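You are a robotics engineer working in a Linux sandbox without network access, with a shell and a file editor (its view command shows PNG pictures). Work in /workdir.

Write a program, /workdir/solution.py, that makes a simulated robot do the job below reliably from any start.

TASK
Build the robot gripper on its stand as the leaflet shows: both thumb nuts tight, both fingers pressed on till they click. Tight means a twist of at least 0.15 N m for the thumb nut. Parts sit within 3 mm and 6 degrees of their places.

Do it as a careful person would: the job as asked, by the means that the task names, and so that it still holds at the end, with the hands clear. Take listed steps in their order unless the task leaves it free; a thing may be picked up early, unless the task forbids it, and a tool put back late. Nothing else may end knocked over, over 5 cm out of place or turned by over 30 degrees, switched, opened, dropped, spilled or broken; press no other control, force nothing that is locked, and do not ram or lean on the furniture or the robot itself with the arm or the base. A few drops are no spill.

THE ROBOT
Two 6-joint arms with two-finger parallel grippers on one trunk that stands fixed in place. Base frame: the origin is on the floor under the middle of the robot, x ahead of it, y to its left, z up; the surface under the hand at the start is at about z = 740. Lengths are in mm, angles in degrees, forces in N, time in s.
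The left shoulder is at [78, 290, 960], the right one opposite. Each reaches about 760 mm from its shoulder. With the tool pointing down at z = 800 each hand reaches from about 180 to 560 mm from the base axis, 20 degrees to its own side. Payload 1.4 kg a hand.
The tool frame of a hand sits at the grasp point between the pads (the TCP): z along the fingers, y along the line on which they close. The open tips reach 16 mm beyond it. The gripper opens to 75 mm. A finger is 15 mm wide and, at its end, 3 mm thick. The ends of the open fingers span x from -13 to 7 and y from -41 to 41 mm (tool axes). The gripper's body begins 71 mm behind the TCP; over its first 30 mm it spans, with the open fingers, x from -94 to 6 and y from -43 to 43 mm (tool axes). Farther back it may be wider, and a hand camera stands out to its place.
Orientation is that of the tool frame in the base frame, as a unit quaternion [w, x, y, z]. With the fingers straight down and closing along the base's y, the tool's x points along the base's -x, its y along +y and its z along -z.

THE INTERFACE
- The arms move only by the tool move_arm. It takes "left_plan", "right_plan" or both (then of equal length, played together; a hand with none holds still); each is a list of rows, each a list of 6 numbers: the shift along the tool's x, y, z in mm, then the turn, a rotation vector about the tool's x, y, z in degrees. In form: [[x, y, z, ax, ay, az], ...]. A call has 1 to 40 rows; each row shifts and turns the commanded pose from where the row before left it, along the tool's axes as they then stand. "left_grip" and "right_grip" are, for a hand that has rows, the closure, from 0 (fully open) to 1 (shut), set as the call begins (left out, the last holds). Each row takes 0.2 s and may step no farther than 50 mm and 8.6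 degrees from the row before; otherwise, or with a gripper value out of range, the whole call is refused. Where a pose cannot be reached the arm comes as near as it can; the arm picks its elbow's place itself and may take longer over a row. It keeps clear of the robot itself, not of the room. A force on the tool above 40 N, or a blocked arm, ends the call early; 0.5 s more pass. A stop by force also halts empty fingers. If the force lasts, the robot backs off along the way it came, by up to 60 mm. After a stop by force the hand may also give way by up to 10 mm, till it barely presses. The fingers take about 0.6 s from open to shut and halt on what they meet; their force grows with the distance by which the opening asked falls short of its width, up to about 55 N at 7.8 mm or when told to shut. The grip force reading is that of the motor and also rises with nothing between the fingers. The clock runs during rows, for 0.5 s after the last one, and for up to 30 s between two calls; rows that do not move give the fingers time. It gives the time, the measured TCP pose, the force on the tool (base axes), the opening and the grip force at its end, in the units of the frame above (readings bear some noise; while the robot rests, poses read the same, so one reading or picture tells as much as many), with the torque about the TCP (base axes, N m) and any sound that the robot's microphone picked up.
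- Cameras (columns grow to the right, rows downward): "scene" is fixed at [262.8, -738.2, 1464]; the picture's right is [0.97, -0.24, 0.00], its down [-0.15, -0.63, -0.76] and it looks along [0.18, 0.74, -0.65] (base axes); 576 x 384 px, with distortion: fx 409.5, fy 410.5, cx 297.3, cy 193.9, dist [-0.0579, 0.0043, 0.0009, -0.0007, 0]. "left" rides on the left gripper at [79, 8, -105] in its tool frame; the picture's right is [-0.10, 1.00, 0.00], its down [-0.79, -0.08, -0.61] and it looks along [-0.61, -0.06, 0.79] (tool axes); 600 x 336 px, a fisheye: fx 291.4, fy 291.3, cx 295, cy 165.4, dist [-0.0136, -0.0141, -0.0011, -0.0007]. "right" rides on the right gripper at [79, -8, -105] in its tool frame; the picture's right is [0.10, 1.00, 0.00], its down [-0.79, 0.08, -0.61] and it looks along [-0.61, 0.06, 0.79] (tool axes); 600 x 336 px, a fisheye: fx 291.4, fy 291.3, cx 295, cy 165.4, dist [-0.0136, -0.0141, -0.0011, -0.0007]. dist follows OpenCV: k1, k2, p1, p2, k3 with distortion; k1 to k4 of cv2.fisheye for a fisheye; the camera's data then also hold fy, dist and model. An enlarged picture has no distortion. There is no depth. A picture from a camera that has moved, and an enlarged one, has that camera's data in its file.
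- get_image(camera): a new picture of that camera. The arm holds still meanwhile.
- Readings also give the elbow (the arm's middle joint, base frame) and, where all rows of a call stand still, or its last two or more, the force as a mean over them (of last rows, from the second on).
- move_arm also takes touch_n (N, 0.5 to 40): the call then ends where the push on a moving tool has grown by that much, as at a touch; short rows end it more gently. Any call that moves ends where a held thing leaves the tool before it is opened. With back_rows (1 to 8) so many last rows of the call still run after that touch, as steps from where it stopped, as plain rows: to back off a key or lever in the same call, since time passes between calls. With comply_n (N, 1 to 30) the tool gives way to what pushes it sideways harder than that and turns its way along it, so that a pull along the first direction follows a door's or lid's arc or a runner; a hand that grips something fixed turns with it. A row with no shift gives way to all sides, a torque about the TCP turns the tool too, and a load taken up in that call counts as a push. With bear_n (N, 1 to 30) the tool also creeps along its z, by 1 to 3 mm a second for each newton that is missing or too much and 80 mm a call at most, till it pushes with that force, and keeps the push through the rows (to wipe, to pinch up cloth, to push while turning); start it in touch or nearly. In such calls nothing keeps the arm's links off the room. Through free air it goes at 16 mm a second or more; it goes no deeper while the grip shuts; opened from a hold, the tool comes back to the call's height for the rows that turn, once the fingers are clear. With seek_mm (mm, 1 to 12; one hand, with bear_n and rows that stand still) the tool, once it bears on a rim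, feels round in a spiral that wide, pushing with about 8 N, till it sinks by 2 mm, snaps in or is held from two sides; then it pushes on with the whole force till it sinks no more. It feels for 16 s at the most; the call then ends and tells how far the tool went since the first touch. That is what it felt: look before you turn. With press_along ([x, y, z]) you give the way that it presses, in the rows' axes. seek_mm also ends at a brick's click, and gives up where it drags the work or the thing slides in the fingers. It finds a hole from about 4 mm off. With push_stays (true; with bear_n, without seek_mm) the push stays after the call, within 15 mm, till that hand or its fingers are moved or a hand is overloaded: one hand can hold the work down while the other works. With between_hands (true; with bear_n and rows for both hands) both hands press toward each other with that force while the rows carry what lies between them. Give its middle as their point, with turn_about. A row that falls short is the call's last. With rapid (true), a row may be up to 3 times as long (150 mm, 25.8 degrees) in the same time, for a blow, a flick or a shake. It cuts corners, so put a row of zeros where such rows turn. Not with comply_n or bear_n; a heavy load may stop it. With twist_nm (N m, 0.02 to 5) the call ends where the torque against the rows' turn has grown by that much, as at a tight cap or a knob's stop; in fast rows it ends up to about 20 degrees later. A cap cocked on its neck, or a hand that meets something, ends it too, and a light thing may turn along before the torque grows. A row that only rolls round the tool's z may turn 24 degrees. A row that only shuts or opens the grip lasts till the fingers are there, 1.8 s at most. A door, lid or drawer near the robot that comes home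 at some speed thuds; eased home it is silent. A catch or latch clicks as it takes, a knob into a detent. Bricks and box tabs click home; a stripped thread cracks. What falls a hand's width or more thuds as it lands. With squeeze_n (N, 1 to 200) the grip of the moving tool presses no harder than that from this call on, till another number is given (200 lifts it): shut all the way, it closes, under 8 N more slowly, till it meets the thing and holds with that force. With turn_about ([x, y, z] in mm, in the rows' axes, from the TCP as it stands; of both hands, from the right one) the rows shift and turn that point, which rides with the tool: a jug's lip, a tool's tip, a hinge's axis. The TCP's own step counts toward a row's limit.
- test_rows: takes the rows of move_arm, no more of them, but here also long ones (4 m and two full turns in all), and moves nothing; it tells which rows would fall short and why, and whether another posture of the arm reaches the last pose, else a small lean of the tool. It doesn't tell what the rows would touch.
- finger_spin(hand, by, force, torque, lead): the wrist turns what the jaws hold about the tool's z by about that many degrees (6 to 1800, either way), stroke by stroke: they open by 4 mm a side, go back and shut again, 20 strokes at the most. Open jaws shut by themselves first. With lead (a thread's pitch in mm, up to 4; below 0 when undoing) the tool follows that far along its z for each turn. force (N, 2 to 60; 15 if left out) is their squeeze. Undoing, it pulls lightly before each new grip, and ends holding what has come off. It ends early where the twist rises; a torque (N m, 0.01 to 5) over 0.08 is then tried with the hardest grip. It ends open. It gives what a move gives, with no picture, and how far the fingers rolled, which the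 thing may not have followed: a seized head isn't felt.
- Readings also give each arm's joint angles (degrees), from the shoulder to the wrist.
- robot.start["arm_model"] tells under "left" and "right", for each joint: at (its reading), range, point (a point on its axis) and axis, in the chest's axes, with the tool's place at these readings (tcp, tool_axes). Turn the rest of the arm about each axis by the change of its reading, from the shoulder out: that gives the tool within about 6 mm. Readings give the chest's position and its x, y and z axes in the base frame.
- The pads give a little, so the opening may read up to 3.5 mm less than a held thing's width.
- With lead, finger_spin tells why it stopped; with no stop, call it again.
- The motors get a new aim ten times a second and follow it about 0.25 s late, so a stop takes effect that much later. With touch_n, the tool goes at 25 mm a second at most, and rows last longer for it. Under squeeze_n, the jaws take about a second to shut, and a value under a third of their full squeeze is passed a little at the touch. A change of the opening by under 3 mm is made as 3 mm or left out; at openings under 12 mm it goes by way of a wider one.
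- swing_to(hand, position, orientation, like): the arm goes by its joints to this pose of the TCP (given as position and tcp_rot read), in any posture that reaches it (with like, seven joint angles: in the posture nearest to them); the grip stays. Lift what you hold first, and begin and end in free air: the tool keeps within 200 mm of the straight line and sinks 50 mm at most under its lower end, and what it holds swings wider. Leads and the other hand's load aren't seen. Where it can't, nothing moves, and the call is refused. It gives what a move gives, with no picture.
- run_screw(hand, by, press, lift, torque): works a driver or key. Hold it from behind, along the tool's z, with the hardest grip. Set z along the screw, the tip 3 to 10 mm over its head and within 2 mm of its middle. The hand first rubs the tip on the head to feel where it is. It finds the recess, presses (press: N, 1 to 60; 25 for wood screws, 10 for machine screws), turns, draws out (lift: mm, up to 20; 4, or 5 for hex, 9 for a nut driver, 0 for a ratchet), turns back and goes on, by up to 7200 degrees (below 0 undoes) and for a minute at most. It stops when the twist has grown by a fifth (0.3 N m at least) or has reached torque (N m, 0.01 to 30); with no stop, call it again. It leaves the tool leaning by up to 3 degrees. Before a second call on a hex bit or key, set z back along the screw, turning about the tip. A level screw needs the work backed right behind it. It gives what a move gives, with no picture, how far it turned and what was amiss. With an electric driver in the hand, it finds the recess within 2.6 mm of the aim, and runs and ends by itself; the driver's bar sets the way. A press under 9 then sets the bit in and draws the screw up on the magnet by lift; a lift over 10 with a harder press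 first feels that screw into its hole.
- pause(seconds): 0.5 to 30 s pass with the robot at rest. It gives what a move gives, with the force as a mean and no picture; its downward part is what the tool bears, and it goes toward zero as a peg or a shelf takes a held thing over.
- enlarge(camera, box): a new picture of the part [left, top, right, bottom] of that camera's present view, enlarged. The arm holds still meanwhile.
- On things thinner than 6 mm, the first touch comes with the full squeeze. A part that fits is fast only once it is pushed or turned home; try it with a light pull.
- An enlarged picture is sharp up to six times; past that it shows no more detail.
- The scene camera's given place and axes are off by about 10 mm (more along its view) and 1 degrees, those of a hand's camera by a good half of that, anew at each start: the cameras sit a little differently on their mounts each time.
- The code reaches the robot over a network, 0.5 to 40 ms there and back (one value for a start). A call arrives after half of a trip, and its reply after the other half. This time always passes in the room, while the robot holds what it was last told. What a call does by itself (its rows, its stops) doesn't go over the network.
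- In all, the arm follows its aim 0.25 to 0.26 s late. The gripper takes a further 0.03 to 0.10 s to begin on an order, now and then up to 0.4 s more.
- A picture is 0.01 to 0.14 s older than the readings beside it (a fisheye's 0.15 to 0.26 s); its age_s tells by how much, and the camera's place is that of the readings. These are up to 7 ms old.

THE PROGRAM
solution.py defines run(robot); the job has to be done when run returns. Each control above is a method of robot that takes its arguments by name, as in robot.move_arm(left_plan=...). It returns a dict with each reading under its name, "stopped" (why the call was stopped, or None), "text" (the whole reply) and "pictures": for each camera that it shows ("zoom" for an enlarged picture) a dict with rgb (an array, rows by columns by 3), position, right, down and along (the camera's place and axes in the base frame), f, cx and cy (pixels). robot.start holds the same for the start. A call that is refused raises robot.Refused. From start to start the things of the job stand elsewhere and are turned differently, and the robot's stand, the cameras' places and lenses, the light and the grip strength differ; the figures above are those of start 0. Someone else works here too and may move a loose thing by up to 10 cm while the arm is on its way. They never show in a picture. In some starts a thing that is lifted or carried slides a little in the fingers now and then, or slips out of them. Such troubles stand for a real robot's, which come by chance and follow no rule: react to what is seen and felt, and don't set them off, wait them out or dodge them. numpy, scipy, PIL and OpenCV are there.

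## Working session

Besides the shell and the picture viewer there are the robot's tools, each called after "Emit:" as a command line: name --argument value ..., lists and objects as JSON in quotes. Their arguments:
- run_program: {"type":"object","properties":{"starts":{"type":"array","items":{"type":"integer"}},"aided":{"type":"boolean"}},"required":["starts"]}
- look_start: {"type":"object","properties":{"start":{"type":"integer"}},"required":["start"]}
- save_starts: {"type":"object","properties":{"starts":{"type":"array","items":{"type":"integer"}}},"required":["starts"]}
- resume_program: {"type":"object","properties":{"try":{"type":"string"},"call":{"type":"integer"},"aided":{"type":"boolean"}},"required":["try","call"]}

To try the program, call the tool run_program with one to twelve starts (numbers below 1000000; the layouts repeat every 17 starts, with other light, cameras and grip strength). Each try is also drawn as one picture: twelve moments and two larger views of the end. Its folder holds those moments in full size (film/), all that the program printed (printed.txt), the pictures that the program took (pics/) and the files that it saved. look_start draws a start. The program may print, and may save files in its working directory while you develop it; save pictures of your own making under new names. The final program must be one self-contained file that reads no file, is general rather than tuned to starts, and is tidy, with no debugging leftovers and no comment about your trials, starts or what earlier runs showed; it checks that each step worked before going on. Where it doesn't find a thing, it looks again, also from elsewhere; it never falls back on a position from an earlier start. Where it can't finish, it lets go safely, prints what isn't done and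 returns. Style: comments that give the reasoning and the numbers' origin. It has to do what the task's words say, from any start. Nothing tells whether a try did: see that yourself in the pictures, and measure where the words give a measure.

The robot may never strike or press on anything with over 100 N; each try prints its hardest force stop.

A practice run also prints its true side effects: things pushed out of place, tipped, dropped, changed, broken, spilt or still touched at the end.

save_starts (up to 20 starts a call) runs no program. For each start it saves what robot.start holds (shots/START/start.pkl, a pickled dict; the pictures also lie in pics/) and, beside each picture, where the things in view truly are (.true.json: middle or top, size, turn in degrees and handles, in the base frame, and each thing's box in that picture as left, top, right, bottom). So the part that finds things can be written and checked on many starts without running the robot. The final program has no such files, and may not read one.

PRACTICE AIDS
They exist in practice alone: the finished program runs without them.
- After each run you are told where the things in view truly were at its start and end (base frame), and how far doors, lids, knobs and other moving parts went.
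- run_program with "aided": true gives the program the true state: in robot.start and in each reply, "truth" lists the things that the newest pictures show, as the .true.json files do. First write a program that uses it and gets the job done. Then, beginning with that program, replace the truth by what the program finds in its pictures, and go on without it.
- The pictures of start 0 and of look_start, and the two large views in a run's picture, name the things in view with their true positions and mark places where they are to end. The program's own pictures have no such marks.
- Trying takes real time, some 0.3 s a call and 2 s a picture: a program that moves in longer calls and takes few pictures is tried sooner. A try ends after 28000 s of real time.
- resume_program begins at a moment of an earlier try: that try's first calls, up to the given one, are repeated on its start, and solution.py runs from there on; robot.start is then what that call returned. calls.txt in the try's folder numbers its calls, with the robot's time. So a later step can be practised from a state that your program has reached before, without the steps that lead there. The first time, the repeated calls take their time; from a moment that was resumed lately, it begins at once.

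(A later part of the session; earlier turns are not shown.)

```bash
cd /workdir; cat src/i_grasp.py
```

```text
from h_find import *


# ----------------------------------------------------------------------------------------------
# Choosing grips: which arm takes a part how, and whether it has to set it down on the way.
# ----------------------------------------------------------------------------------------------

STANDOFF = 55.0  # the hand stops this far short of a part, to look at it
REGRASP = 7.0  # what setting a part down and taking it anew costs, on the scale of the grips' costs
# Turns of a hand out of true that the closing jaws make good: one jaw raised, more lean, another heading.
SKEWS = np.array(list(product((0, -8, 8, -16, 16), (0, -3.3, 3.3), (0, -10, 10, -20, 20, -28, 28))), float)


class Stuck(Halt):
    """There is no way on from here that the planner knows."""


class Holds:
    """Ways to hold a part: for each the tool's pose in the part's frame, the width and a cost."""

    def __init__(self, found, taken=False):
        self.found = found
        self.tools, self.widths, self.costs = (np.array(v, float) for v in zip(*found))
        self.corners = np.array([hand_corners(w + 10) for w in self.widths])
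        self.taken = np.arange(len(found)) >= len(found) - taken  # the last one may be the grip that a hand has now


def own_depth(model, T, width):
    """How far a hand at T, in a part's frame, keeps off that part; its body has to keep 4 mm more."""
    inside = apply(inv(T), model.skin())
    return min(hand_depth(inside, width).min(), BODY_BULK.depth(inside).min() - 4)


@lru_cache(maxsize=None)
def holds_of(kind):
    found = []
    for axis, width, point, cost in kind.grips:
        for y in (axis, -axis):
            for angle in range(0, 360, 10):
                z = turn(angle * y) @ np.roll(axis, 1)
                R = np.c_[np.cross(y, z), y, z]
                T = pose(R, point - R @ PINCH)
                found.append((T, width, cost))
                # Where the part lies too low for that, the jaws take less of it and keep 2.5 mm off the table.
                for rest in kind.rests:
                    rise = 2.5 - apply(rest @ T, hand_corners(width))[:, 2].min()
                    if 0.7 < rise < 7.5 and abs(rest[2, :3] @ y) < 0.1 and rest[2, :3] @ z < -0.5:
                        found.append((shift(*rise * rest[2, :3]) @ T, width, cost + 0.2 * rise))
    # The jaws have to close on the right place even if the hand comes 2 mm too far.
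    return Holds([(T, width, cost) for T, width, cost in found if own_depth(kind.model, T @ shift(0, 0, 2), width) > -0.6])


def skewed(tools, skews):
    """Rows of tool poses, each row turned about the jaws' tips by one of the skews."""
    tips = tools @ np.r_[PINCH, 1]
    facing = spin(2, np.degrees(np.arctan2(-tools[..., 0, 1], tools[..., 1, 1])))
    roll, pitch, yaw = (spin(k, skews[:, k, None]) for k in range(3))
    R = facing @ yaw @ roll @ pitch @ np.swapaxes(facing, -1, -2) @ tools[..., :3, :3]
    return poses(R, tips[..., :3] - R @ PINCH)


class Site:
    """A pose at which an arm is to take or leave a part, with a cost for each hold. The costs come
    from the reach alone at first; check() adds what the surroundings allow."""

    def __init__(self, room, arm, thing, holds, W, extra=0.0, step=None, skews=SKEWS[:1]):
        self.room, self.arm, self.thing, self.holds, self.step = room, arm, thing, holds, step
        self.parts, self.checked = np.tile(W @ thing.kind.turns, (len(skews), 1, 1)), {}
        skews = np.repeat(skews, len(thing.kind.turns), 0)
        self.skewed = np.hypot(skews[:, 0], skews[:, 2])
        self.tools = self.parts[:, None] @ holds.tools
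        if skews.any():
            self.tools = skewed(self.tools, skews)
        floor = (holds.corners @ self.tools[..., 2, :3, None])[..., 0].min(-1) + self.tools[..., 2, 3] - room.table
        rise = np.clip(2.2 - floor, 0, 3.0 * skews.any())
        self.tools[..., 2, 3] += rise
        floor += rise
        usable = (self.tools[..., 2, 2] < -0.15) & (floor > np.where(holds.taken, -10, 1.8))
        tools = self.tools[usable]
        raised, backed = shift(0, 0, step.clear + 8 if step else 30) @ tools, tools @ shift(0, 0, -STANDOFF)
        margin = np.min([arm.margin(arm.chain.joints(T)) for T in ([tools, raised] if step else [tools, raised, backed])], 0)
        margin += 2.5 * np.broadcast_to(holds.taken, usable.shape)[usable]
        leaning = np.degrees(np.arccos(np.clip(-tools[:, 2, 2], -1, 1)))
        # The camera sees best from 20 to 60 degrees above a part; from straight above the jaws hide its foot.
        view = np.degrees(np.arcsin(unit(tools[:, :3, :3] @ (arm.mount()[:3, 3] - PINCH))[:, 2]))
        cost = (leaning / 45) ** 2 + (np.maximum(16 - margin, 0) / 7) ** 2 + np.maximum(4 - floor[usable], 0) / 2
        cost += np.maximum(np.abs(view - 40) - 22, 0) / (10 if step else 25) + np.maximum(5 - view, 0) / 4
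        self.table = np.full(usable.shape, np.inf)
        self.table[usable] = np.where(margin > 4, cost, np.inf)
        self.table += (self.skewed[:, None] / 8) ** 1.5 + rise + extra
        self.costs = self.table.min(0)

    def check(self, h):
        """Settle the cost of a hold, and the best of the part's equal turns for it."""
        room, width, best = self.room, self.holds.widths[h], (np.inf, None, None)
        least = 0.3 if self.holds.taken[h] else 2.0
        for s in np.argsort(self.table[:, h]):
            if self.table[s, h] >= best[0]:
                break
            T = self.tools[s, h]
            if self.step:
                way = [shift(0, 0, up) @ T for up in np.arange(self.step.drop(self.holds.tools[h], width), self.step.clear + 8, 15)]
            else:
                way = [T, T @ shift(0, 0, -0.4 * STANDOFF), T @ shift(0, 0, -STANDOFF), shift(0, 0, 15) @ T]
            shut = min([room.hand_gap(W, width, [self.thing], floor=False) for W in way[:None if self.step else 1]], default=0.0)
            for spare, dearer in ((12, 0), (7, 0.7)) if self.step else ((22, 0), (11, 1.0)):
                opening, gap = min(width + spare + self.skewed[s] / 2, OPEN), shut
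                if self.skewed[s]:
                    gap = min(gap, own_depth(self.thing.model, inv(self.parts[s]) @ T, opening))
                for W in way:
                    if gap >= least:
                        gap = min(gap, room.hand_gap(W, opening, [self.thing], floor=False))
                cost = self.table[s, h] + dearer + (max(7 - gap, 0) / 3) ** 2
                if gap >= least and cost < best[0] and room.link_gap(self.arm, self.arm.chain.joints(T)) > 8:
                    best = min(best, (cost + self.blind(s, T), s, opening), key=lambda b: b[0])
        self.costs[h], self.checked[h] = best[0], best[1:]

    def blind(self, s, T):
        """The cost of what other things hide of the part from the hand's camera."""
        skin, up = self.thing.model.skin(), shift(0, 0, self.step.rim + 3 if self.step else 0)
        marks = apply(up @ self.parts[s], skin[::len(skin) // 24])
        eyes = [(up @ T @ shift(0, 0, -back) @ self.arm.mount())[:3, 3] for back in ((0,) if self.step else (0, STANDOFF))]
        return 12 * np.mean([self.room.hidden(eye, marks, [self.thing]).mean() ** 2 for eye in eyes])

    def choice(self, h):
        """The part's pose, the tool's pose and the opening for a checked hold."""
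        s, opening = self.checked[h]
        return self.parts[s], self.tools[s, h], opening


class Planner(Finder):
    def __init__(self, robot):
        super().__init__(robot)
        self.placed = {}  # the part that each finished step has put in

    def free_spots(self, thing):
        """The roomiest place in each of five strips of the table, from right to left."""
        spots = []
        for middle in (-280, -130, 0, 130, 280):
            grid = np.array([(x, middle + y, self.table + 8) for x in range(240, 481, 20) for y in range(-60, 61, 20)])
            room = np.min([bulk_of(t.model).depth(apply(inv(t.pose), grid)) - (50 if t is self.stand else 0)
                           for t in self.standing([thing])] + [wall.depth(grid) - 40 for wall in self.walls], 0)
            score = np.minimum(room, thing.model.radius + 60) - 0.1 * norm(grid[:, :2] - [340, middle])
            if room[score.argmax()] > 0.3 * thing.model.radius + 15:
                spots.append(grid[score.argmax()] - [0, 0, 8])
        return spots

    def stopovers(self, thing):
        """Poses in which a part could be set down, with what each costs beyond a plain regrasp."""
        kind, found = thing.kind, []
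        for spot in self.free_spots(thing):
            for k, rest in enumerate(kind.rests):
                upright = abs(rest[2, 2]) > 0.99
                for angle in range(0, (kind.period or 1) if upright else 360, 30):
                    W = pose(rot_z(angle)) @ rest
                    W = shift(*spot) @ shift(*-apply(W, kind.model.middle)[:2]) @ W
                    if self.part_gap(kind.model, W, [thing], floor=False) > 15:
                        cost = (k > (kind is FINGER)) + 2.0 * (kind is BOARD) + max(300 - spot[0], 0) / 40
                        found.append((W, cost))
        return found

    def plan(self, thing, step=None, shunned=()):
        """The next leg of the cheapest way to bring a part to its seat, or with no step to a free spot:
        (hold, site), where it is to be taken or, if it is in hand, left. Holds like the shunned ones cost more."""
        holds, holder = holds_of(thing.kind), self.holder(thing)
        if holder:
            holds = Holds(holds.found + [(inv(holder.held[1]), holder.span, 0.0)], taken=True)
        own = np.array([np.where(holds.taken, np.inf, holds.costs)] * 2)

        def site(arm, W, at=None, **more):
            alike = [norm((holds.tools[:, :3, :3] - T[:3, :3]).reshape(-1, 9)) < 0.4
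                     for one, T, seated in shunned if one is arm and seated == bool(at)]
            return Site(self, arm, thing, holds, W, (6.0 if at else 2.5) * sum(alike), at, **more)

        starts = None if holder else [site(arm, thing.pose) for arm in self.arms]
        cost, sites = np.inf, [[], []]
        if step:
            sites = [[site(arm, step.seat(self), step)] for arm in self.arms]
            cost, path = self.cheapest(holder, starts, sites, np.zeros(1), own)
        if cost > REGRASP + 4:
            stops = self.stopovers(thing)
            sites = [known + [Site(self, arm, thing, holds, *s) for s in stops] for arm, known in zip(self.arms, sites)]
            final = np.r_[0, np.full(len(stops), np.inf)] if step else np.zeros(len(stops))
            cost, path = self.cheapest(holder, starts, sites, final, own)
            if cost > 2 * REGRASP + 12 and not holder and (thing.kind.period or lean(thing.pose) > 20):
                starts = [site(arm, thing.pose, skews=SKEWS) for arm in self.arms]
                cost, path = self.cheapest(holder, starts, sites, final, own)
        if cost == np.inf:
            raise Stuck("no grip brings the %s to its place" % thing.kind.name)
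        LOG('plan', thing, cost, [(s.arm.side[0], 'seat' if s.step else s.choice(h)[0][:2, 3].round(), int(holds.widths[h]), round(180 - lean(s.choice(h)[1])), s.costs[h]) + (('skew', s.skewed[s.checked[h][0]]) if s.skewed[s.checked[h][0]] else ()) for h, s in path])  # dev
        S.path = path  # dev
        return path[0]

    def cheapest(self, holder, starts, sites, final, own):
        """Shortest path over sites and holds. sites lists the same poses for each arm, and final is 0
        for those where the path may end. The sites on the best path are checked until it stands."""
        between = np.array([[site.costs for site in row] for row in sites]).reshape(2, len(final), own.shape[1])
        for _ in range(3000 if len(final) else 0):
            # With n regrasps left: the cost to come for a part left at each site, and for one in hand.
            onward, ahead = [final], [(between + final[:, None]).min(1)]
            for _ in range(3 if final.max() > 0 else 0):
                onward.append(np.minimum(final, (between + (own + ahead[-1])[:, None]).min((0, 2)) + REGRASP))
                ahead.append((between + onward[-1][:, None]).min(1))
            if holder:
                total = np.full(own.shape, np.inf)
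                total[self.arms.index(holder), -1] = ahead[-1][self.arms.index(holder), -1]
            else:
                total = np.array([site.costs for site in starts]) + own + ahead[-1]
            if total.min() == np.inf:
                break
            a, h = np.unravel_index(total.argmin(), total.shape)
            path = [] if holder else [(a, None, h)]
            for n in reversed(range(len(onward))):
                m = (between[a, :, h] + onward[n]).argmin()
                path.append((a, m, h))
                if final[m] == 0:
                    break
                a, h = np.unravel_index((between[:, m] + own + ahead[n - 1]).argmin(), own.shape)
                path.append((a, m, h))
            legs = [(h, starts[a] if m is None else sites[a][m]) for a, m, h in path]
            if all(h in site.checked for h, site in legs):
                return total.min(), legs
            for (a, m, h), (_, site) in zip(path, legs):
                if h not in site.checked:
                    site.check(h)
                    if m is not None:
                        between[a, m, h] = site.costs[h]
        return np.inf, None

    def ease(self, thing):
        """What the best grip on a part costs where it lies."""
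        best = np.inf
        for arm in self.arms:
            site = Site(self, arm, thing, holds_of(thing.kind), thing.pose)
            for h in np.argsort(site.costs + site.holds.costs):
                if site.costs[h] + site.holds.costs[h] >= best:
                    break
                site.check(h)
                best = min(best, site.costs[h] + site.holds.costs[h])
        return best

    def walled_in(self):
        """Loose parts by the stand that the growing gripper would shut off before their turn."""
        found, things, placed = [], self.things, self.placed
        self.things, self.placed = [t for t in things if t.built or not t.kind], dict(placed)
        for step in (s for s in STEPS if s not in placed):
            near = [t for t in things if t.kind is step.kind and not t.built and norm(t.middle() - self.stand.middle()) < 170]
            found += [t for t in near if t not in found and self.ease(t) > 6]
            self.placed[step] = Thing(step.kind, step.seat(self))
            self.things.append(self.placed[step])
        self.things, self.placed = things, placed
        return found


# ----------------------------------------------------------------------------------------------
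# The leaflet's steps.
# ----------------------------------------------------------------------------------------------

class Step:
    """Put a part at a place in the stand's frame, or in the frame of the part from an earlier step.

    rim: the height over the seat at which the part meets its guide; play: how far off it may be there.
    clear: the height from which it is lowered straight. flush: it is as wide as what it sits on."""

    def __init__(self, kind, place, rim, play, clear=0.0, flush=False, on=None, thread=0.0):
        self.kind, self.place, self.rim, self.play, self.flush, self.on = kind, place, rim, play, flush, on
        self.clear, self.thread, self.click = max(clear, rim + 10), thread, kind is FINGER
        self.socket = np.array([0, -10.15 * self.click, 0])  # where the part is best pushed

    def seat(self, room):
        return (room.placed[self.on].pose if self.on else room.stand.pose) @ self.place

    def drop(self, hold, width):
        """Jaws that reach below a flush part let go of it this high, and it slides home on the studs."""
        return max(0.0, 2.0 - apply(hold, hand_corners(width))[:, 2].min()) if self.flush else 0.0


HALF = pose(rot_z(180))
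MOTOR_STEP = Step(MOTOR, shift(0, 0, 37.6), 10, 0.5, clear=25)
DECK_STEP = Step(DECK, shift(0, 0, 79.9), 35.4, 1.2, flush=True)
RACK_STEPS = [Step(RACK, T @ shift(-16, -17.5, 85.9), 10.6, 0.6, clear=32) for T in (np.eye(4), HALF)]
FINGER_STEPS = [Step(FINGER, shift(-5.5, 9.55, 22), 12, 1.0, on=step) for step in RACK_STEPS]
MAST_STEP = Step(MAST, shift(0, -58, 30.2), 14, 0.7)
STEPS = [MOTOR_STEP,
         Step(CAPACITOR, shift(32, 0, 37.6), 7.8, 0.5, clear=45),
         Step(BOARD, shift(-32, 0, 37.6), 10.7, 0.5, clear=45),
         Step(SHELL, shift(0, 0, 33.9), 3.7, 1.3, clear=92),
         DECK_STEP,
         Step(PINION, shift(0, 0, 48.3), 9.7, 1.0, on=MOTOR_STEP),
         *RACK_STEPS,
         Step(COVER, shift(0, 0, 96.5), 23.4, 1.0, flush=True),
         *[Step(NUT, shift(x, 0, 108.3), 7, 1.0, thread=6.0) for x in STUDS],
         *FINGER_STEPS,
         *[Step(PAD, shift(0, 8.6, 46), 20, 0.6, on=step) for step in FINGER_STEPS],
         MAST_STEP,
         Step(CAMERA, shift(0, 0, 46), 14, 0.6, on=MAST_STEP)]
```

```bash
cd /workdir; cat src/j_work.py
```

```text
from i_grasp import *


# ----------------------------------------------------------------------------------------------
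# Taking parts up and setting them down.
# ----------------------------------------------------------------------------------------------

SQUEEZE = 35  # N: holds the heaviest part at any lean, and is far from crushing any


class Handler(Planner):
    def __init__(self, robot):
        super().__init__(robot)
        self.shunned = []  # grips that have failed in this step: (arm, tool's pose in the part, whether at the seat)
        self.last_seen = None  # where a part went missing

    def locate(self, arm, thing, W, reach, spread):
        """A close picture of a part that lies near W: its pose by that picture, and how likely that is."""
        model = thing.model
        picture = arm.picture(apply(W, model.middle), model.radius + reach + 6)
        hiders, back = self.hiders(picture, [thing]), inv(picture.pose)
        middle = apply(back @ W, model.middle)
        change, _ = best_shift(picture, [(model, back @ W)], reach * picture.f / middle[2], hiders, coarse=4)
        slid = on_plane(picture, picture.pixels(apply(change, middle)), apply(W, model.middle)[2])
        W, result = settle(picture, model, shift(*slid - apply(W, model.middle)) @ W, hiders, spread, (14, 7, 3))
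        KEEP('locate ' + thing.kind.name, picture, [(model, back @ W)] + hiders)  # dev
        return W, result.share * likeness(picture, model, back @ W, hiders)[0]

    def fetch(self, thing, h, site):
        """Take a part up. It is looked at on the way down and again between the jaws, as it may have been moved."""
        arm, true_hold, width = site.arm, site.holds.tools[h], site.holds.widths[h]
        part, tool, opening = site.choice(h)
        hold, closing = inv(thing.pose) @ tool, (inv(thing.pose) @ part @ true_hold)[:3, 1]
        self.travel(arm, arm.chain.joints(tool @ shift(0, 0, -STANDOFF)), opening, rest=0)
        arm.find_aim()
        W, likely = self.locate(arm, thing, thing.pose, 10, [4, 4, 2, 0.7, 0.7, 5])
        LOG(' hover', likely, delta_of(inv(thing.pose) @ W))  # dev
        if likely < 0.22:
            self.lose(thing, "the %s is not where it was")
        # The picture gives the part against the hand, so the arm is corrected rather than the table's height.
        arm.chain = arm.chain.moved(shift(0, 0, thing.middle()[2] - apply(W, thing.model.middle)[2]))
        thing.pose = self.level(thing, W)
        arm.glide(thing.pose @ hold, 16, rest=2)
        for attempt in range(3):
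            if arm.lost_aim:
                raise Halt("the %s hand met something" % arm.side)
            W, likely = self.locate(arm, thing, thing.pose, 5, [2, 2, 1, 0.5, 0.5, 3])
            if likely < 0.17:
                self.lose(thing, "the %s is not where it was")
            thing.pose = self.level(thing, W)
            now, goal = arm.tool(), thing.pose @ hold
            miss = delta_of(inv(now) @ goal)
            LOG(' at grip', likely, miss)  # dev
            if attempt == 2 or (np.abs(miss) < [2, 1.3, 2, 4, 6, 4]).all():
                break
            arm.nudge(now[:3, 3], (miss.reshape(2, 3) @ now[:3, :3].T).ravel(), np.repeat([0.7, 2.0], 3))
        arm.wait(6, opening=0, squeeze_n=SQUEEZE)
        LOG(' shut', arm.width, width, arm.reply[arm.side + '_grasp_force'])  # dev
        if abs(arm.width - width + 1.2) > 3.5:
            arm.wait(2, opening)
            raise Halt("the %s hand missed the %s" % (arm.side, thing.kind.name))
        # The jaws have centred the part, and squared it with their faces unless friction has kept it askew.
        askew = inv(arm.tool()) @ thing.pose
        square = about(PINCH, np.r_[0, 0, 0, np.degrees(np.cross(askew[:3, :3] @ closing, Y))]) @ askew
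        square, askew = (shift(0, -apply(G @ hold, PINCH)[1], 0) @ G for G in (square, askew))
        arm.held, arm.span = (thing, square), width
        self.lift(arm, 28)
        arm.forget_fix()
        self.weigh_up(arm, [askew] if site.skewed[site.checked[h][0]] else [])

    def lift(self, arm, height):
        """Raise a hand straight up, as far toward a height as it can go."""
        for up in np.linspace(height, 0, 5)[:-1]:
            if arm.margin(arm.chain.joints(shift(0, 0, up) @ arm.tool())) > 1:
                return arm.glide(shift(0, 0, up) @ arm.tool(), 9, rest=2)

    def level(self, thing, W):
        """A measured pose, with the height and the lean that the part is known to have. A round part
        that stands upright keeps its heading, too."""
        round_one = not thing.kind.period and abs(thing.pose[2, 2]) > 0.9
        level = pose(rot_z(0 if round_one else heading(W @ inv(thing.pose)))) @ thing.pose
        return shift(*(apply(W, thing.model.middle) - apply(level, thing.model.middle)) * [1, 1, 0]) @ level

    def nearest_turn(self, kind, A, B):
        """Of the turns that leave a part as it is, the one that brings B nearest to A."""
        M = A[:2, :3] @ B[:2, :3].T
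        angle = np.degrees(np.arctan2(M[1, 0] - M[0, 1], M[0, 0] + M[1, 1]))
        return pose(rot_z(angle - wrap(angle, kind.period) if kind.period else angle))

    def weigh_up(self, arm, others=()):
        """Measure how a part sits in the jaws. It can have slid along them and swung about their axis."""
        self.check_hold(arm)
        thing, G = arm.held
        model = thing.model
        picture = arm.picture(apply(arm.tool() @ G, model.middle), model.radius + 14)
        hiders, eye = self.hiders(picture, [thing]), inv(arm.mount())
        best = 0.0, G
        swung = [about(PINCH, [0, 0, 0, 0, swing, 0]) @ G for swing in range(-48, 49, 8)]
        for guesses, reach in (([G, *others], 3), (swung, 12)):
            slid = []
            for guess in guesses:
                T = eye @ guess
                change, score = best_shift(picture, [(model, T)], reach * picture.f / 140, hiders, coarse=4)
                moved = inv(eye)[:3, :3] @ (apply(change @ T, model.middle) - apply(T, model.middle))
                slid.append((score, shift(*moved * [1, 0, 1]) @ guess))
            for _, guess in sorted(slid, key=lambda s: -s[0])[:3]:
                result = fit([(picture, model, hiders)], lambda v: [eye @ about(PINCH, v) @ guess], [3, 0.8, 3, 2, 4, 2])
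                found = about(PINCH, result.values) @ guess
                score = result.share * likeness(picture, model, eye @ found, hiders)[0] * (1 if reach == 3 else 0.85)
                best = max(best, (score, found), key=lambda b: b[0])
            if best[0] > 0.4:
                break
        LOG(' in hand', best[0], delta_of(shift(*-PINCH) @ best[1] @ inv(G) @ shift(*PINCH)), arm.width)  # dev
        KEEP('hand ' + thing.kind.name, picture, [(model, eye @ best[1])] + hiders)  # dev
        if best[0] > 0.2:
            arm.held = thing, best[1]

    def check_hold(self, arm):
        """Jaws that have shut further than the part's width allows have lost it."""
        if arm.width < arm.span - min(5, 0.85 * arm.span):
            thing, G = arm.held
            thing.pose, arm.held = arm.tool() @ G, None
            self.lose(thing, "the %s slipped from the jaws")

    def lose(self, thing, why):
        """Take a part off the map; it has to be looked for before the work goes on."""
        self.things = [t for t in self.things if t is not thing]
        self.last_seen = thing.middle()
        raise Halt(why % thing.kind.name)

    def retreat(self, arm):
        """Draw an open hand away, upward or backward, whichever leaves more air."""
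        start, ways = arm.tool(), []
        for share in (0.0, 0.5, 1.0):
            way = unit(share * -start[:3, 2] + (1 - share) * Z)
            for length in (60, 40, 20):
                line = [shift(*way * s) @ start for s in np.linspace(0, length, 6)[1:]]
                if arm.margin(arm.chain.joints(line[-1])) > 1:
                    gaps = [self.hand_gap(T, arm.width) for T in line]
                    ways.append((min(min(gaps), 5) + 0.05 * gaps[-1], line[-1]))
                    break
        if ways:
            arm.glide(max(ways, key=lambda w: w[0])[1], 14, rest=1)

    def set_down(self, arm, part, opening):
        """Put the part in hand on the table and let go."""
        thing = arm.held[0]
        self.travel(arm, arm.chain.joints(shift(0, 0, 28) @ part @ inv(arm.held[1])), rest=0)
        self.weigh_up(arm)
        tool = part @ inv(arm.held[1])
        tool = shift(0, 0, max(0.0, self.table + 1 - apply(tool, hand_corners(opening))[:, 2].min())) @ tool
        # 2 mm more than the arm's model asks for makes sure that it touches; the arm gives way.
        arm.glide(shift(0, 0, -2) @ tool, 9, free=False)
        self.check_hold(arm)
        arm.relax()
        arm.wait(2, opening)
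        arm.held, thing.pose = None, part
        self.retreat(arm)


# ----------------------------------------------------------------------------------------------
# Fitting parts. The hand's own camera and the other hand's watch the part and its seat from two
# sides, which takes the arm's errors out and gives the depth that one camera lacks.
# ----------------------------------------------------------------------------------------------

GATE = 3.0  # a part is lined up this high over its rim


class Fitter(Handler):
    pictures = ()  # the newest ones of the assembly

    def assembly(self, skip=()):
        return [t for t in self.things if (t.built or t is self.stand) and t not in skip]

    def sees(self, arm, point):
        """Whether a point lies in the part of a camera's view that its jaws leave free."""
        x, y, z = apply(inv(arm.camera()), point)
        return abs(x) < 0.5 * z and 0 < y < 0.45 * z and z < 480

    def post_watcher(self, arm, tools, thing, part):
        """Put the other hand where its camera sees a part at its rim, across the working camera's view."""
        watcher = self.other(arm)
        foot = thing.model.skin()[thing.model.skin()[:, 2] < 10]
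        marks = apply(part, foot[self.random.choice(len(foot), 40)])
        focus, busy = marks.mean(0), [arm.chain.joints(T) for T in tools]
        q, eyes = self.viewpoints(watcher, focus, (200, 460), (12, 50), aside=(-20, 20), above=(4, 22), count=8000)
        if self.sees(watcher, focus):
            q, eyes = np.vstack([q, watcher.joints()]), np.vstack([eyes, watcher.camera()[:3, 3]])
        across = unit(focus - eyes) @ unit(focus - (tools[0] @ arm.mount())[:3, 3])
        costs = 5 * across ** 2 + norm(focus - eyes) / 150 + 0.3 * self.effort(watcher, q)
        hand = hand_model(round(arm.width))
        balls, radii = arm_balls(arm, busy[0])[np.r_[2:9, -2, -1], None], BALL_RADII[np.r_[2:9, -2, -1], None]

        def hidden(eye):
            rays = marks - eye
            share = np.clip(((balls - eye) * rays).sum(-1) / (rays * rays).sum(-1), 0, 1)
            lost = (norm(eye + share[..., None] * rays - balls) < radii).any(0)
            lost |= hand.hit(apply(inv(tools[0]), eye), rays @ tools[0][:3, :3])[0] < 0.99
            return (lost | self.hidden(eye, marks)).mean()

        apart = np.min([self.arms_gap(watcher, q, b) for b in busy], 0) > 40
        apart &= (watcher.chain.tool(q)[:, 2, :3] @ hand_corners(OPEN).T).min(1) + watcher.chain.tool(q)[:, 2, 3] > self.table + 45
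        picks = np.flatnonzero(apart)[np.argsort(costs[apart])[:200]]
        costs = np.array([costs[k] + 6 * hidden(eyes[k]) for k in picks])
        found = self.go_first(watcher, q[picks], costs)
        LOG(' watcher', found, len(q), len(picks), norm(focus - watcher.camera()[:3, 3]), hidden(watcher.camera()[:3, 3]), unit(focus - watcher.camera()[:3, 3]) @ unit(focus - (tools[0] @ arm.mount())[:3, 3]))  # dev
        return [watcher] if found else []

    def observe(self, arms, thing, step, slip=1.0):
        """Fit the assembly and a part to a picture from each of the arms. This corrects the arms for
        the time being, the part's pose (in the jaws, if it is held), and that of the part it goes on.
        slip scales how far the part may have moved. Tells how well the part's edges matched."""
        holder = self.holder(thing)
        where = lambda: holder.tool() @ holder.held[1] if holder else thing.pose
        mate = self.placed[step.on] if step.on and step.on.kind is not MOTOR else None
        rim = apply(step.seat(self), [0, 0, step.rim])
        reach = np.vstack([apply(where(), thing.model.corners), rim - 15, rim + 15])
        centre = (reach.min(0) + reach.max(0)) / 2
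        pictures = [arm.picture(centre, norm(reach - centre).max() + 12) for arm in arms]
        for picture in pictures:
            if not picture.arm.fixed:
                back = inv(picture.pose)
                solids = [(t.model, back @ t.pose) for t in self.assembly([thing])]
                change, _ = best_shift(picture, solids, 7 * picture.f / norm(apply(back, centre)),
                                       self.hiders(picture, self.assembly([thing])), coarse=4)
                picture.arm.chain = picture.arm.chain.moved(shift(*centre - apply(picture.pose @ change @ back, centre)))
                picture.pose = picture.arm.camera()
        terms, owners = [], []
        for k, picture in enumerate(pictures):
            for t in [thing] + self.assembly([thing]):
                terms.append((picture, t.model, self.hiders(picture, [t])))
                owners.append((k, t))
        spread = [([0.7] * 3 + [0.1] * 3) if arm.fixed else ([2.5] * 3 + [0.4] * 3) for arm in arms]
        spread += [slip * np.array([1.5, 0.5, 1.5, 1, 2, 1] if holder else [1, 1, 1, 2, 2, 2])]
        spread += [[1, 1, 0.4, 1.2, 1.2, 1.5]] if mate else []
        tool, n = holder and holder.tool(), len(arms)

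        def changes(v):
            fixes = [about(centre, six) for six in v.reshape(-1, 6)[:n]]
            if holder:
                grip = about(PINCH, v[6 * n:]) @ holder.held[1]
                moved = {thing: fixes[arms.index(holder)] @ tool @ grip}
            else:
                grip, moved = None, {thing: about(thing.middle(), v[6 * n:]) @ thing.pose}
            if mate:
                moved[mate] = about(rim, v[-6:]) @ mate.pose
            return fixes, grip, moved

        def places(v):
            fixes, _, moved = changes(v)
            backs = [inv(fix @ picture.pose) for fix, picture in zip(fixes, pictures)]
            return [backs[k] @ moved.get(t, t.pose) for k, t in owners]

        result = fit(terms, places, np.concatenate(spread), (16, 8, 3), 6.0)
        fixes, grip, moved = changes(result.values)
        for k, picture in enumerate(pictures): KEEP('observe ' + thing.kind.name, picture, [(t.model, T) for (j, t), T in zip(owners, places(result.values)) if j == k] + self.hiders(picture, self.assembly() + [thing]))  # dev
        for arm, fix in zip(arms, fixes):
            DATA('fix', side=arm.side, read=arm.read, aim=arm.aim, tool=fix @ arm.tool(), was=arm.tool(), fixed=arm.fixed, J=arm.chain.jacobian(arm.joints()))  # dev
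            arm.chain, arm.fixed = arm.chain.moved(fix), True
        for picture in pictures:
            picture.pose = picture.arm.camera()
        self.pictures = pictures
        for t, W in moved.items():
            t.pose = W
        if holder:
            holder.held = thing, grip
        LOG('  observe', ['%s:%d/%.2f' % (t.kind.name[:4] if t.kind else 'stand', c, s) for (_, t), c, s in zip(owners, result.counts, result.shares) if c > 15], result.values.round(1))  # dev
        own = [(count, share) for (_, t), count, share in zip(owners, result.counts, result.shares) if t is thing]
        return sum(c * s for c, s in own) / max(1, sum(c for c, _ in own))

    def best_guess(self, thing, guesses):
        """Of some poses of a part, the one that the newest pictures bear out best after a fit, and how well."""
        terms = [(picture, thing.model, self.hiders(picture, [thing])) for picture in self.pictures]
        found = []
        for W in guesses:
            seen = lambda v: [inv(picture.pose) @ about(apply(W, thing.model.middle), v) @ W for picture in self.pictures]
            result = fit(terms, seen, [1.2, 1.2, 1.2, 2.5, 2.5, 2.5], (10, 5, 3))
            tinted = [likeness(picture, thing.model, T, hiders)[0] for (picture, _, hiders), T in zip(terms, seen(result.values))]
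            score = np.dot(result.counts, np.multiply(result.shares, tinted)) / (sum(result.counts) + 10)
            found.append((self.pictures[0].pose @ seen(result.values)[0], score))
        LOG('  guesses', [f[1] for f in found])  # dev
        return max(enumerate(found), key=lambda f: f[1][1] * (1.15 if f[0] == 0 else 1))[1]

    def offset(self, thing, step):
        """The seat, turned as the part is, and the part's miss: shift of its foot and turn, in base axes."""
        holder = self.holder(thing)
        W, seat = holder.tool() @ holder.held[1] if holder else thing.pose, step.seat(self)
        seat = seat @ self.nearest_turn(thing.kind, inv(seat) @ W, np.eye(4))
        return seat, np.r_[W[:3, 3] - seat[:3, 3], turn_of(W[:3, :3] @ seat[:3, :3].T)]

    def line_up(self, arm, cameras, step):
        """Bring the part in hand to the gate. From there it is dipped in by the shoulder alone, as other
        joints would first have to cross their dead bands; the gate lies where that arc begins."""
        thing = arm.held[0]
        length = max(np.abs(thing.model.corners[:, :2]).max(), 1)
        tolerance = np.array([0.4 * step.play] * 2 + [1.2] + [min(1.0, 35 / length)] * 2
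                             + [np.degrees(0.4 * step.play / length) if thing.kind.period else 2])
        seen, nudges = False, 0
        for attempt in range(16):
            seat, miss = self.offset(thing, step)
            point = seat[:3, 3] + miss[:3]
            arc = arm.chain.jacobian(arm.joints(), point)[:3, 1]
            up = unit(seat[:3, 2])
            miss[:3] -= step.rim * up + arc / arc[2] * np.clip(miss[2] - step.rim, GATE - 0.7, GATE + 2.5)
            LOG('  gate', miss)  # dev
            if norm(miss[:3]) > 6 or norm(miss[3:]) > 5:
                arm.glide(about(point, -miss + [0, 0, 1.5, 0, 0, 0]) @ arm.tool(), 12, rest=1)
                arm.relax()
                seen = False
            elif not seen:
                self.observe(cameras, thing, step)
                seen = True
            elif (np.abs(miss) < (1.2 + 0.08 * attempt) * tolerance).all() or not arm.nudge(point, -miss, tolerance):
                if nudges < 1:
                    break
                seen, nudges = False, -2
            else:
                nudges += 1
            self.check_hold(arm)

    def dip(self, arm, step, height):
        """Lower the part in hand from the gate to a height over its seat. Gives the height that it reached."""
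        thing = arm.held[0]
        seat, miss = self.offset(thing, step)
        q, path = arm.joints(), []
        if miss[2] > step.rim:
            fall = arm.chain.jacobian(q, seat[:3, 3] + miss[:3])[2, 1]
            path = list(q + np.outer([0.4, 0.7, 1], [0, (step.rim - 2 - miss[2]) / fall, 0, 0, 0, 0]))
        goal = seat @ shift(0, 0, height) @ inv(arm.held[1])
        start = arm.chain.tool(path[-1]) if path else arm.tool()
        arm.follow(np.vstack(path + [arm.straight(goal, start)]), free=False)
        self.check_hold(arm)
        LOG('  dip to', height, self.offset(thing, step)[1], arm.force)  # dev
        return self.offset(thing, step)[1][2]

    def press(self, arm, cameras, step):
        """Push the part in hand home: a finger till it snaps, any other part till it is down."""
        thing, seat = arm.held[0], step.seat(self)
        point = apply(seat, step.socket)
        for force in (14, 20, 26, 32) if step.click else (6, 12, 20):
            if arm.snapped if step.click else self.offset(thing, step)[1][2] < 1.0:
                break
            arm.wait(1, squeeze_n=200)
            arm.push(point, -force * Z)
            arm.relax(2)
            self.check_hold(arm)
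            self.observe(cameras, thing, step)
            LOG('  pressed', force, arm.snapped, self.offset(thing, step)[1])  # dev
            if arm.lost_aim:
                arm.find_aim()

    def slide_back(self, arm, cameras, step):
        """A rack slides easily in its channel. Move it back to its place by the finger that is now fast on it."""
        rack, thing = self.placed[step.on], arm.held[0]
        for _ in range(4):
            along = self.stand.pose[:3, 0]
            miss = (rack.pose[:3, 3] - step.on.seat(self)[:3, 3]) @ along
            LOG('  rack off by', miss)  # dev
            if abs(miss) < 1.0:
                break
            before = arm.tool()
            arm.glide(shift(*-miss * along) @ before, 3, free=False)
            arm.relax()
            rack.pose = shift(*along * (along @ (arm.tool() - before)[:3, 3])) @ rack.pose
            self.observe(cameras, thing, step)

    def insert(self, arm, cameras, step):
        """Line the part in hand up and lower it, till it has passed its rim."""
        thing = arm.held[0]
        for _ in range(6):
            self.line_up(arm, cameras, step)
            drop = step.drop(inv(arm.held[1]), arm.span)
            trial = max(drop - 2, step.rim - 10)
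            height = self.dip(arm, step, trial)
            if height < trial + 3.5 and trial > drop - 2:
                self.dip(arm, step, drop - 2)
            self.observe(cameras, thing, step)
            height = self.offset(thing, step)[1][2]
            LOG(' down', self.offset(thing, step)[1])  # dev
            if height < max(drop + 1.5, step.rim - 4):
                return drop
            if arm.lost_aim:
                arm.find_aim()
            self.lift(arm, step.rim + GATE + 2 - height)
        self.lift(arm, 15)
        raise Halt("the %s won't go in" % thing.kind.name)

    def fit_part(self, arm, step, part, opening):
        """Put the part in hand into its seat, let go, and see whether it sits."""
        thing = arm.held[0]
        over = lambda height: shift(0, 0, height) @ part @ inv(arm.held[1])
        watch = lambda: self.post_watcher(arm, [over(step.rim + GATE), over(step.clear + 6)], thing, shift(0, 0, step.rim + GATE) @ part)
        watcher = watch()
        self.travel(arm, arm.chain.joints(over(step.clear + 6)), rest=0)
        cameras = [arm] + (watcher if watcher and self.sees(watcher[0], part[:3, 3]) else watch())
        arm.find_aim()
        self.weigh_up(arm)
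        self.observe([arm], thing, step, 1.5)
        arm.snapped = False
        if self.insert(arm, cameras, step) == 0:
            self.press(arm, cameras, step)
        if step.click:
            if not arm.snapped and not self.holds_fast(arm, cameras, step):
                raise Halt("the finger hasn't clicked")
            self.slide_back(arm, cameras, step)
        arm.relax()
        arm.wait(2, opening)
        seat, miss = self.offset(thing, step)
        arm.held, thing.pose = None, shift(*miss[:2], 0) @ seat
        self.retreat(arm)
        self.check_seat(cameras, thing, step, miss[2])

    def holds_fast(self, arm, cameras, step):
        """Try a light pull on the part in hand."""
        arm.push(apply(step.seat(self), step.socket), 4 * Z)
        arm.relax(2)
        self.observe(cameras, arm.held[0], step)
        return self.offset(arm.held[0], step)[1][2] < 0.8

    def check_seat(self, cameras, thing, step, height, least=0.12):
        """See whether a part that was let go at a height has got to its seat. If not, it counts as loose again."""
        self.observe(cameras, thing, step, 1.5)
        thing.pose, score = self.best_guess(thing, [shift(0, 0, up) @ thing.pose for up in np.arange(0, max(height, 0) + 1.5, 3)])
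        seat, miss = self.offset(thing, step)
        LOG('SEATED', thing.kind.name, miss, score)  # dev
        if score < least:
            self.lose(thing, "the %s is not to be seen in its seat")
        # The task allows 3 mm and 6 degrees; two cameras measure to about 0.5 mm and 1 degree.
        if norm(miss[:3]) > (2.3 if len(cameras) > 1 else 3.5) or norm(miss[3:]) > 5:
            raise Halt("the %s doesn't sit right" % thing.kind.name)
        thing.built, self.placed[step] = True, thing
        thing.pose = shift(*miss[:2], 0) @ seat @ pose(rot_z(miss[5]))
```

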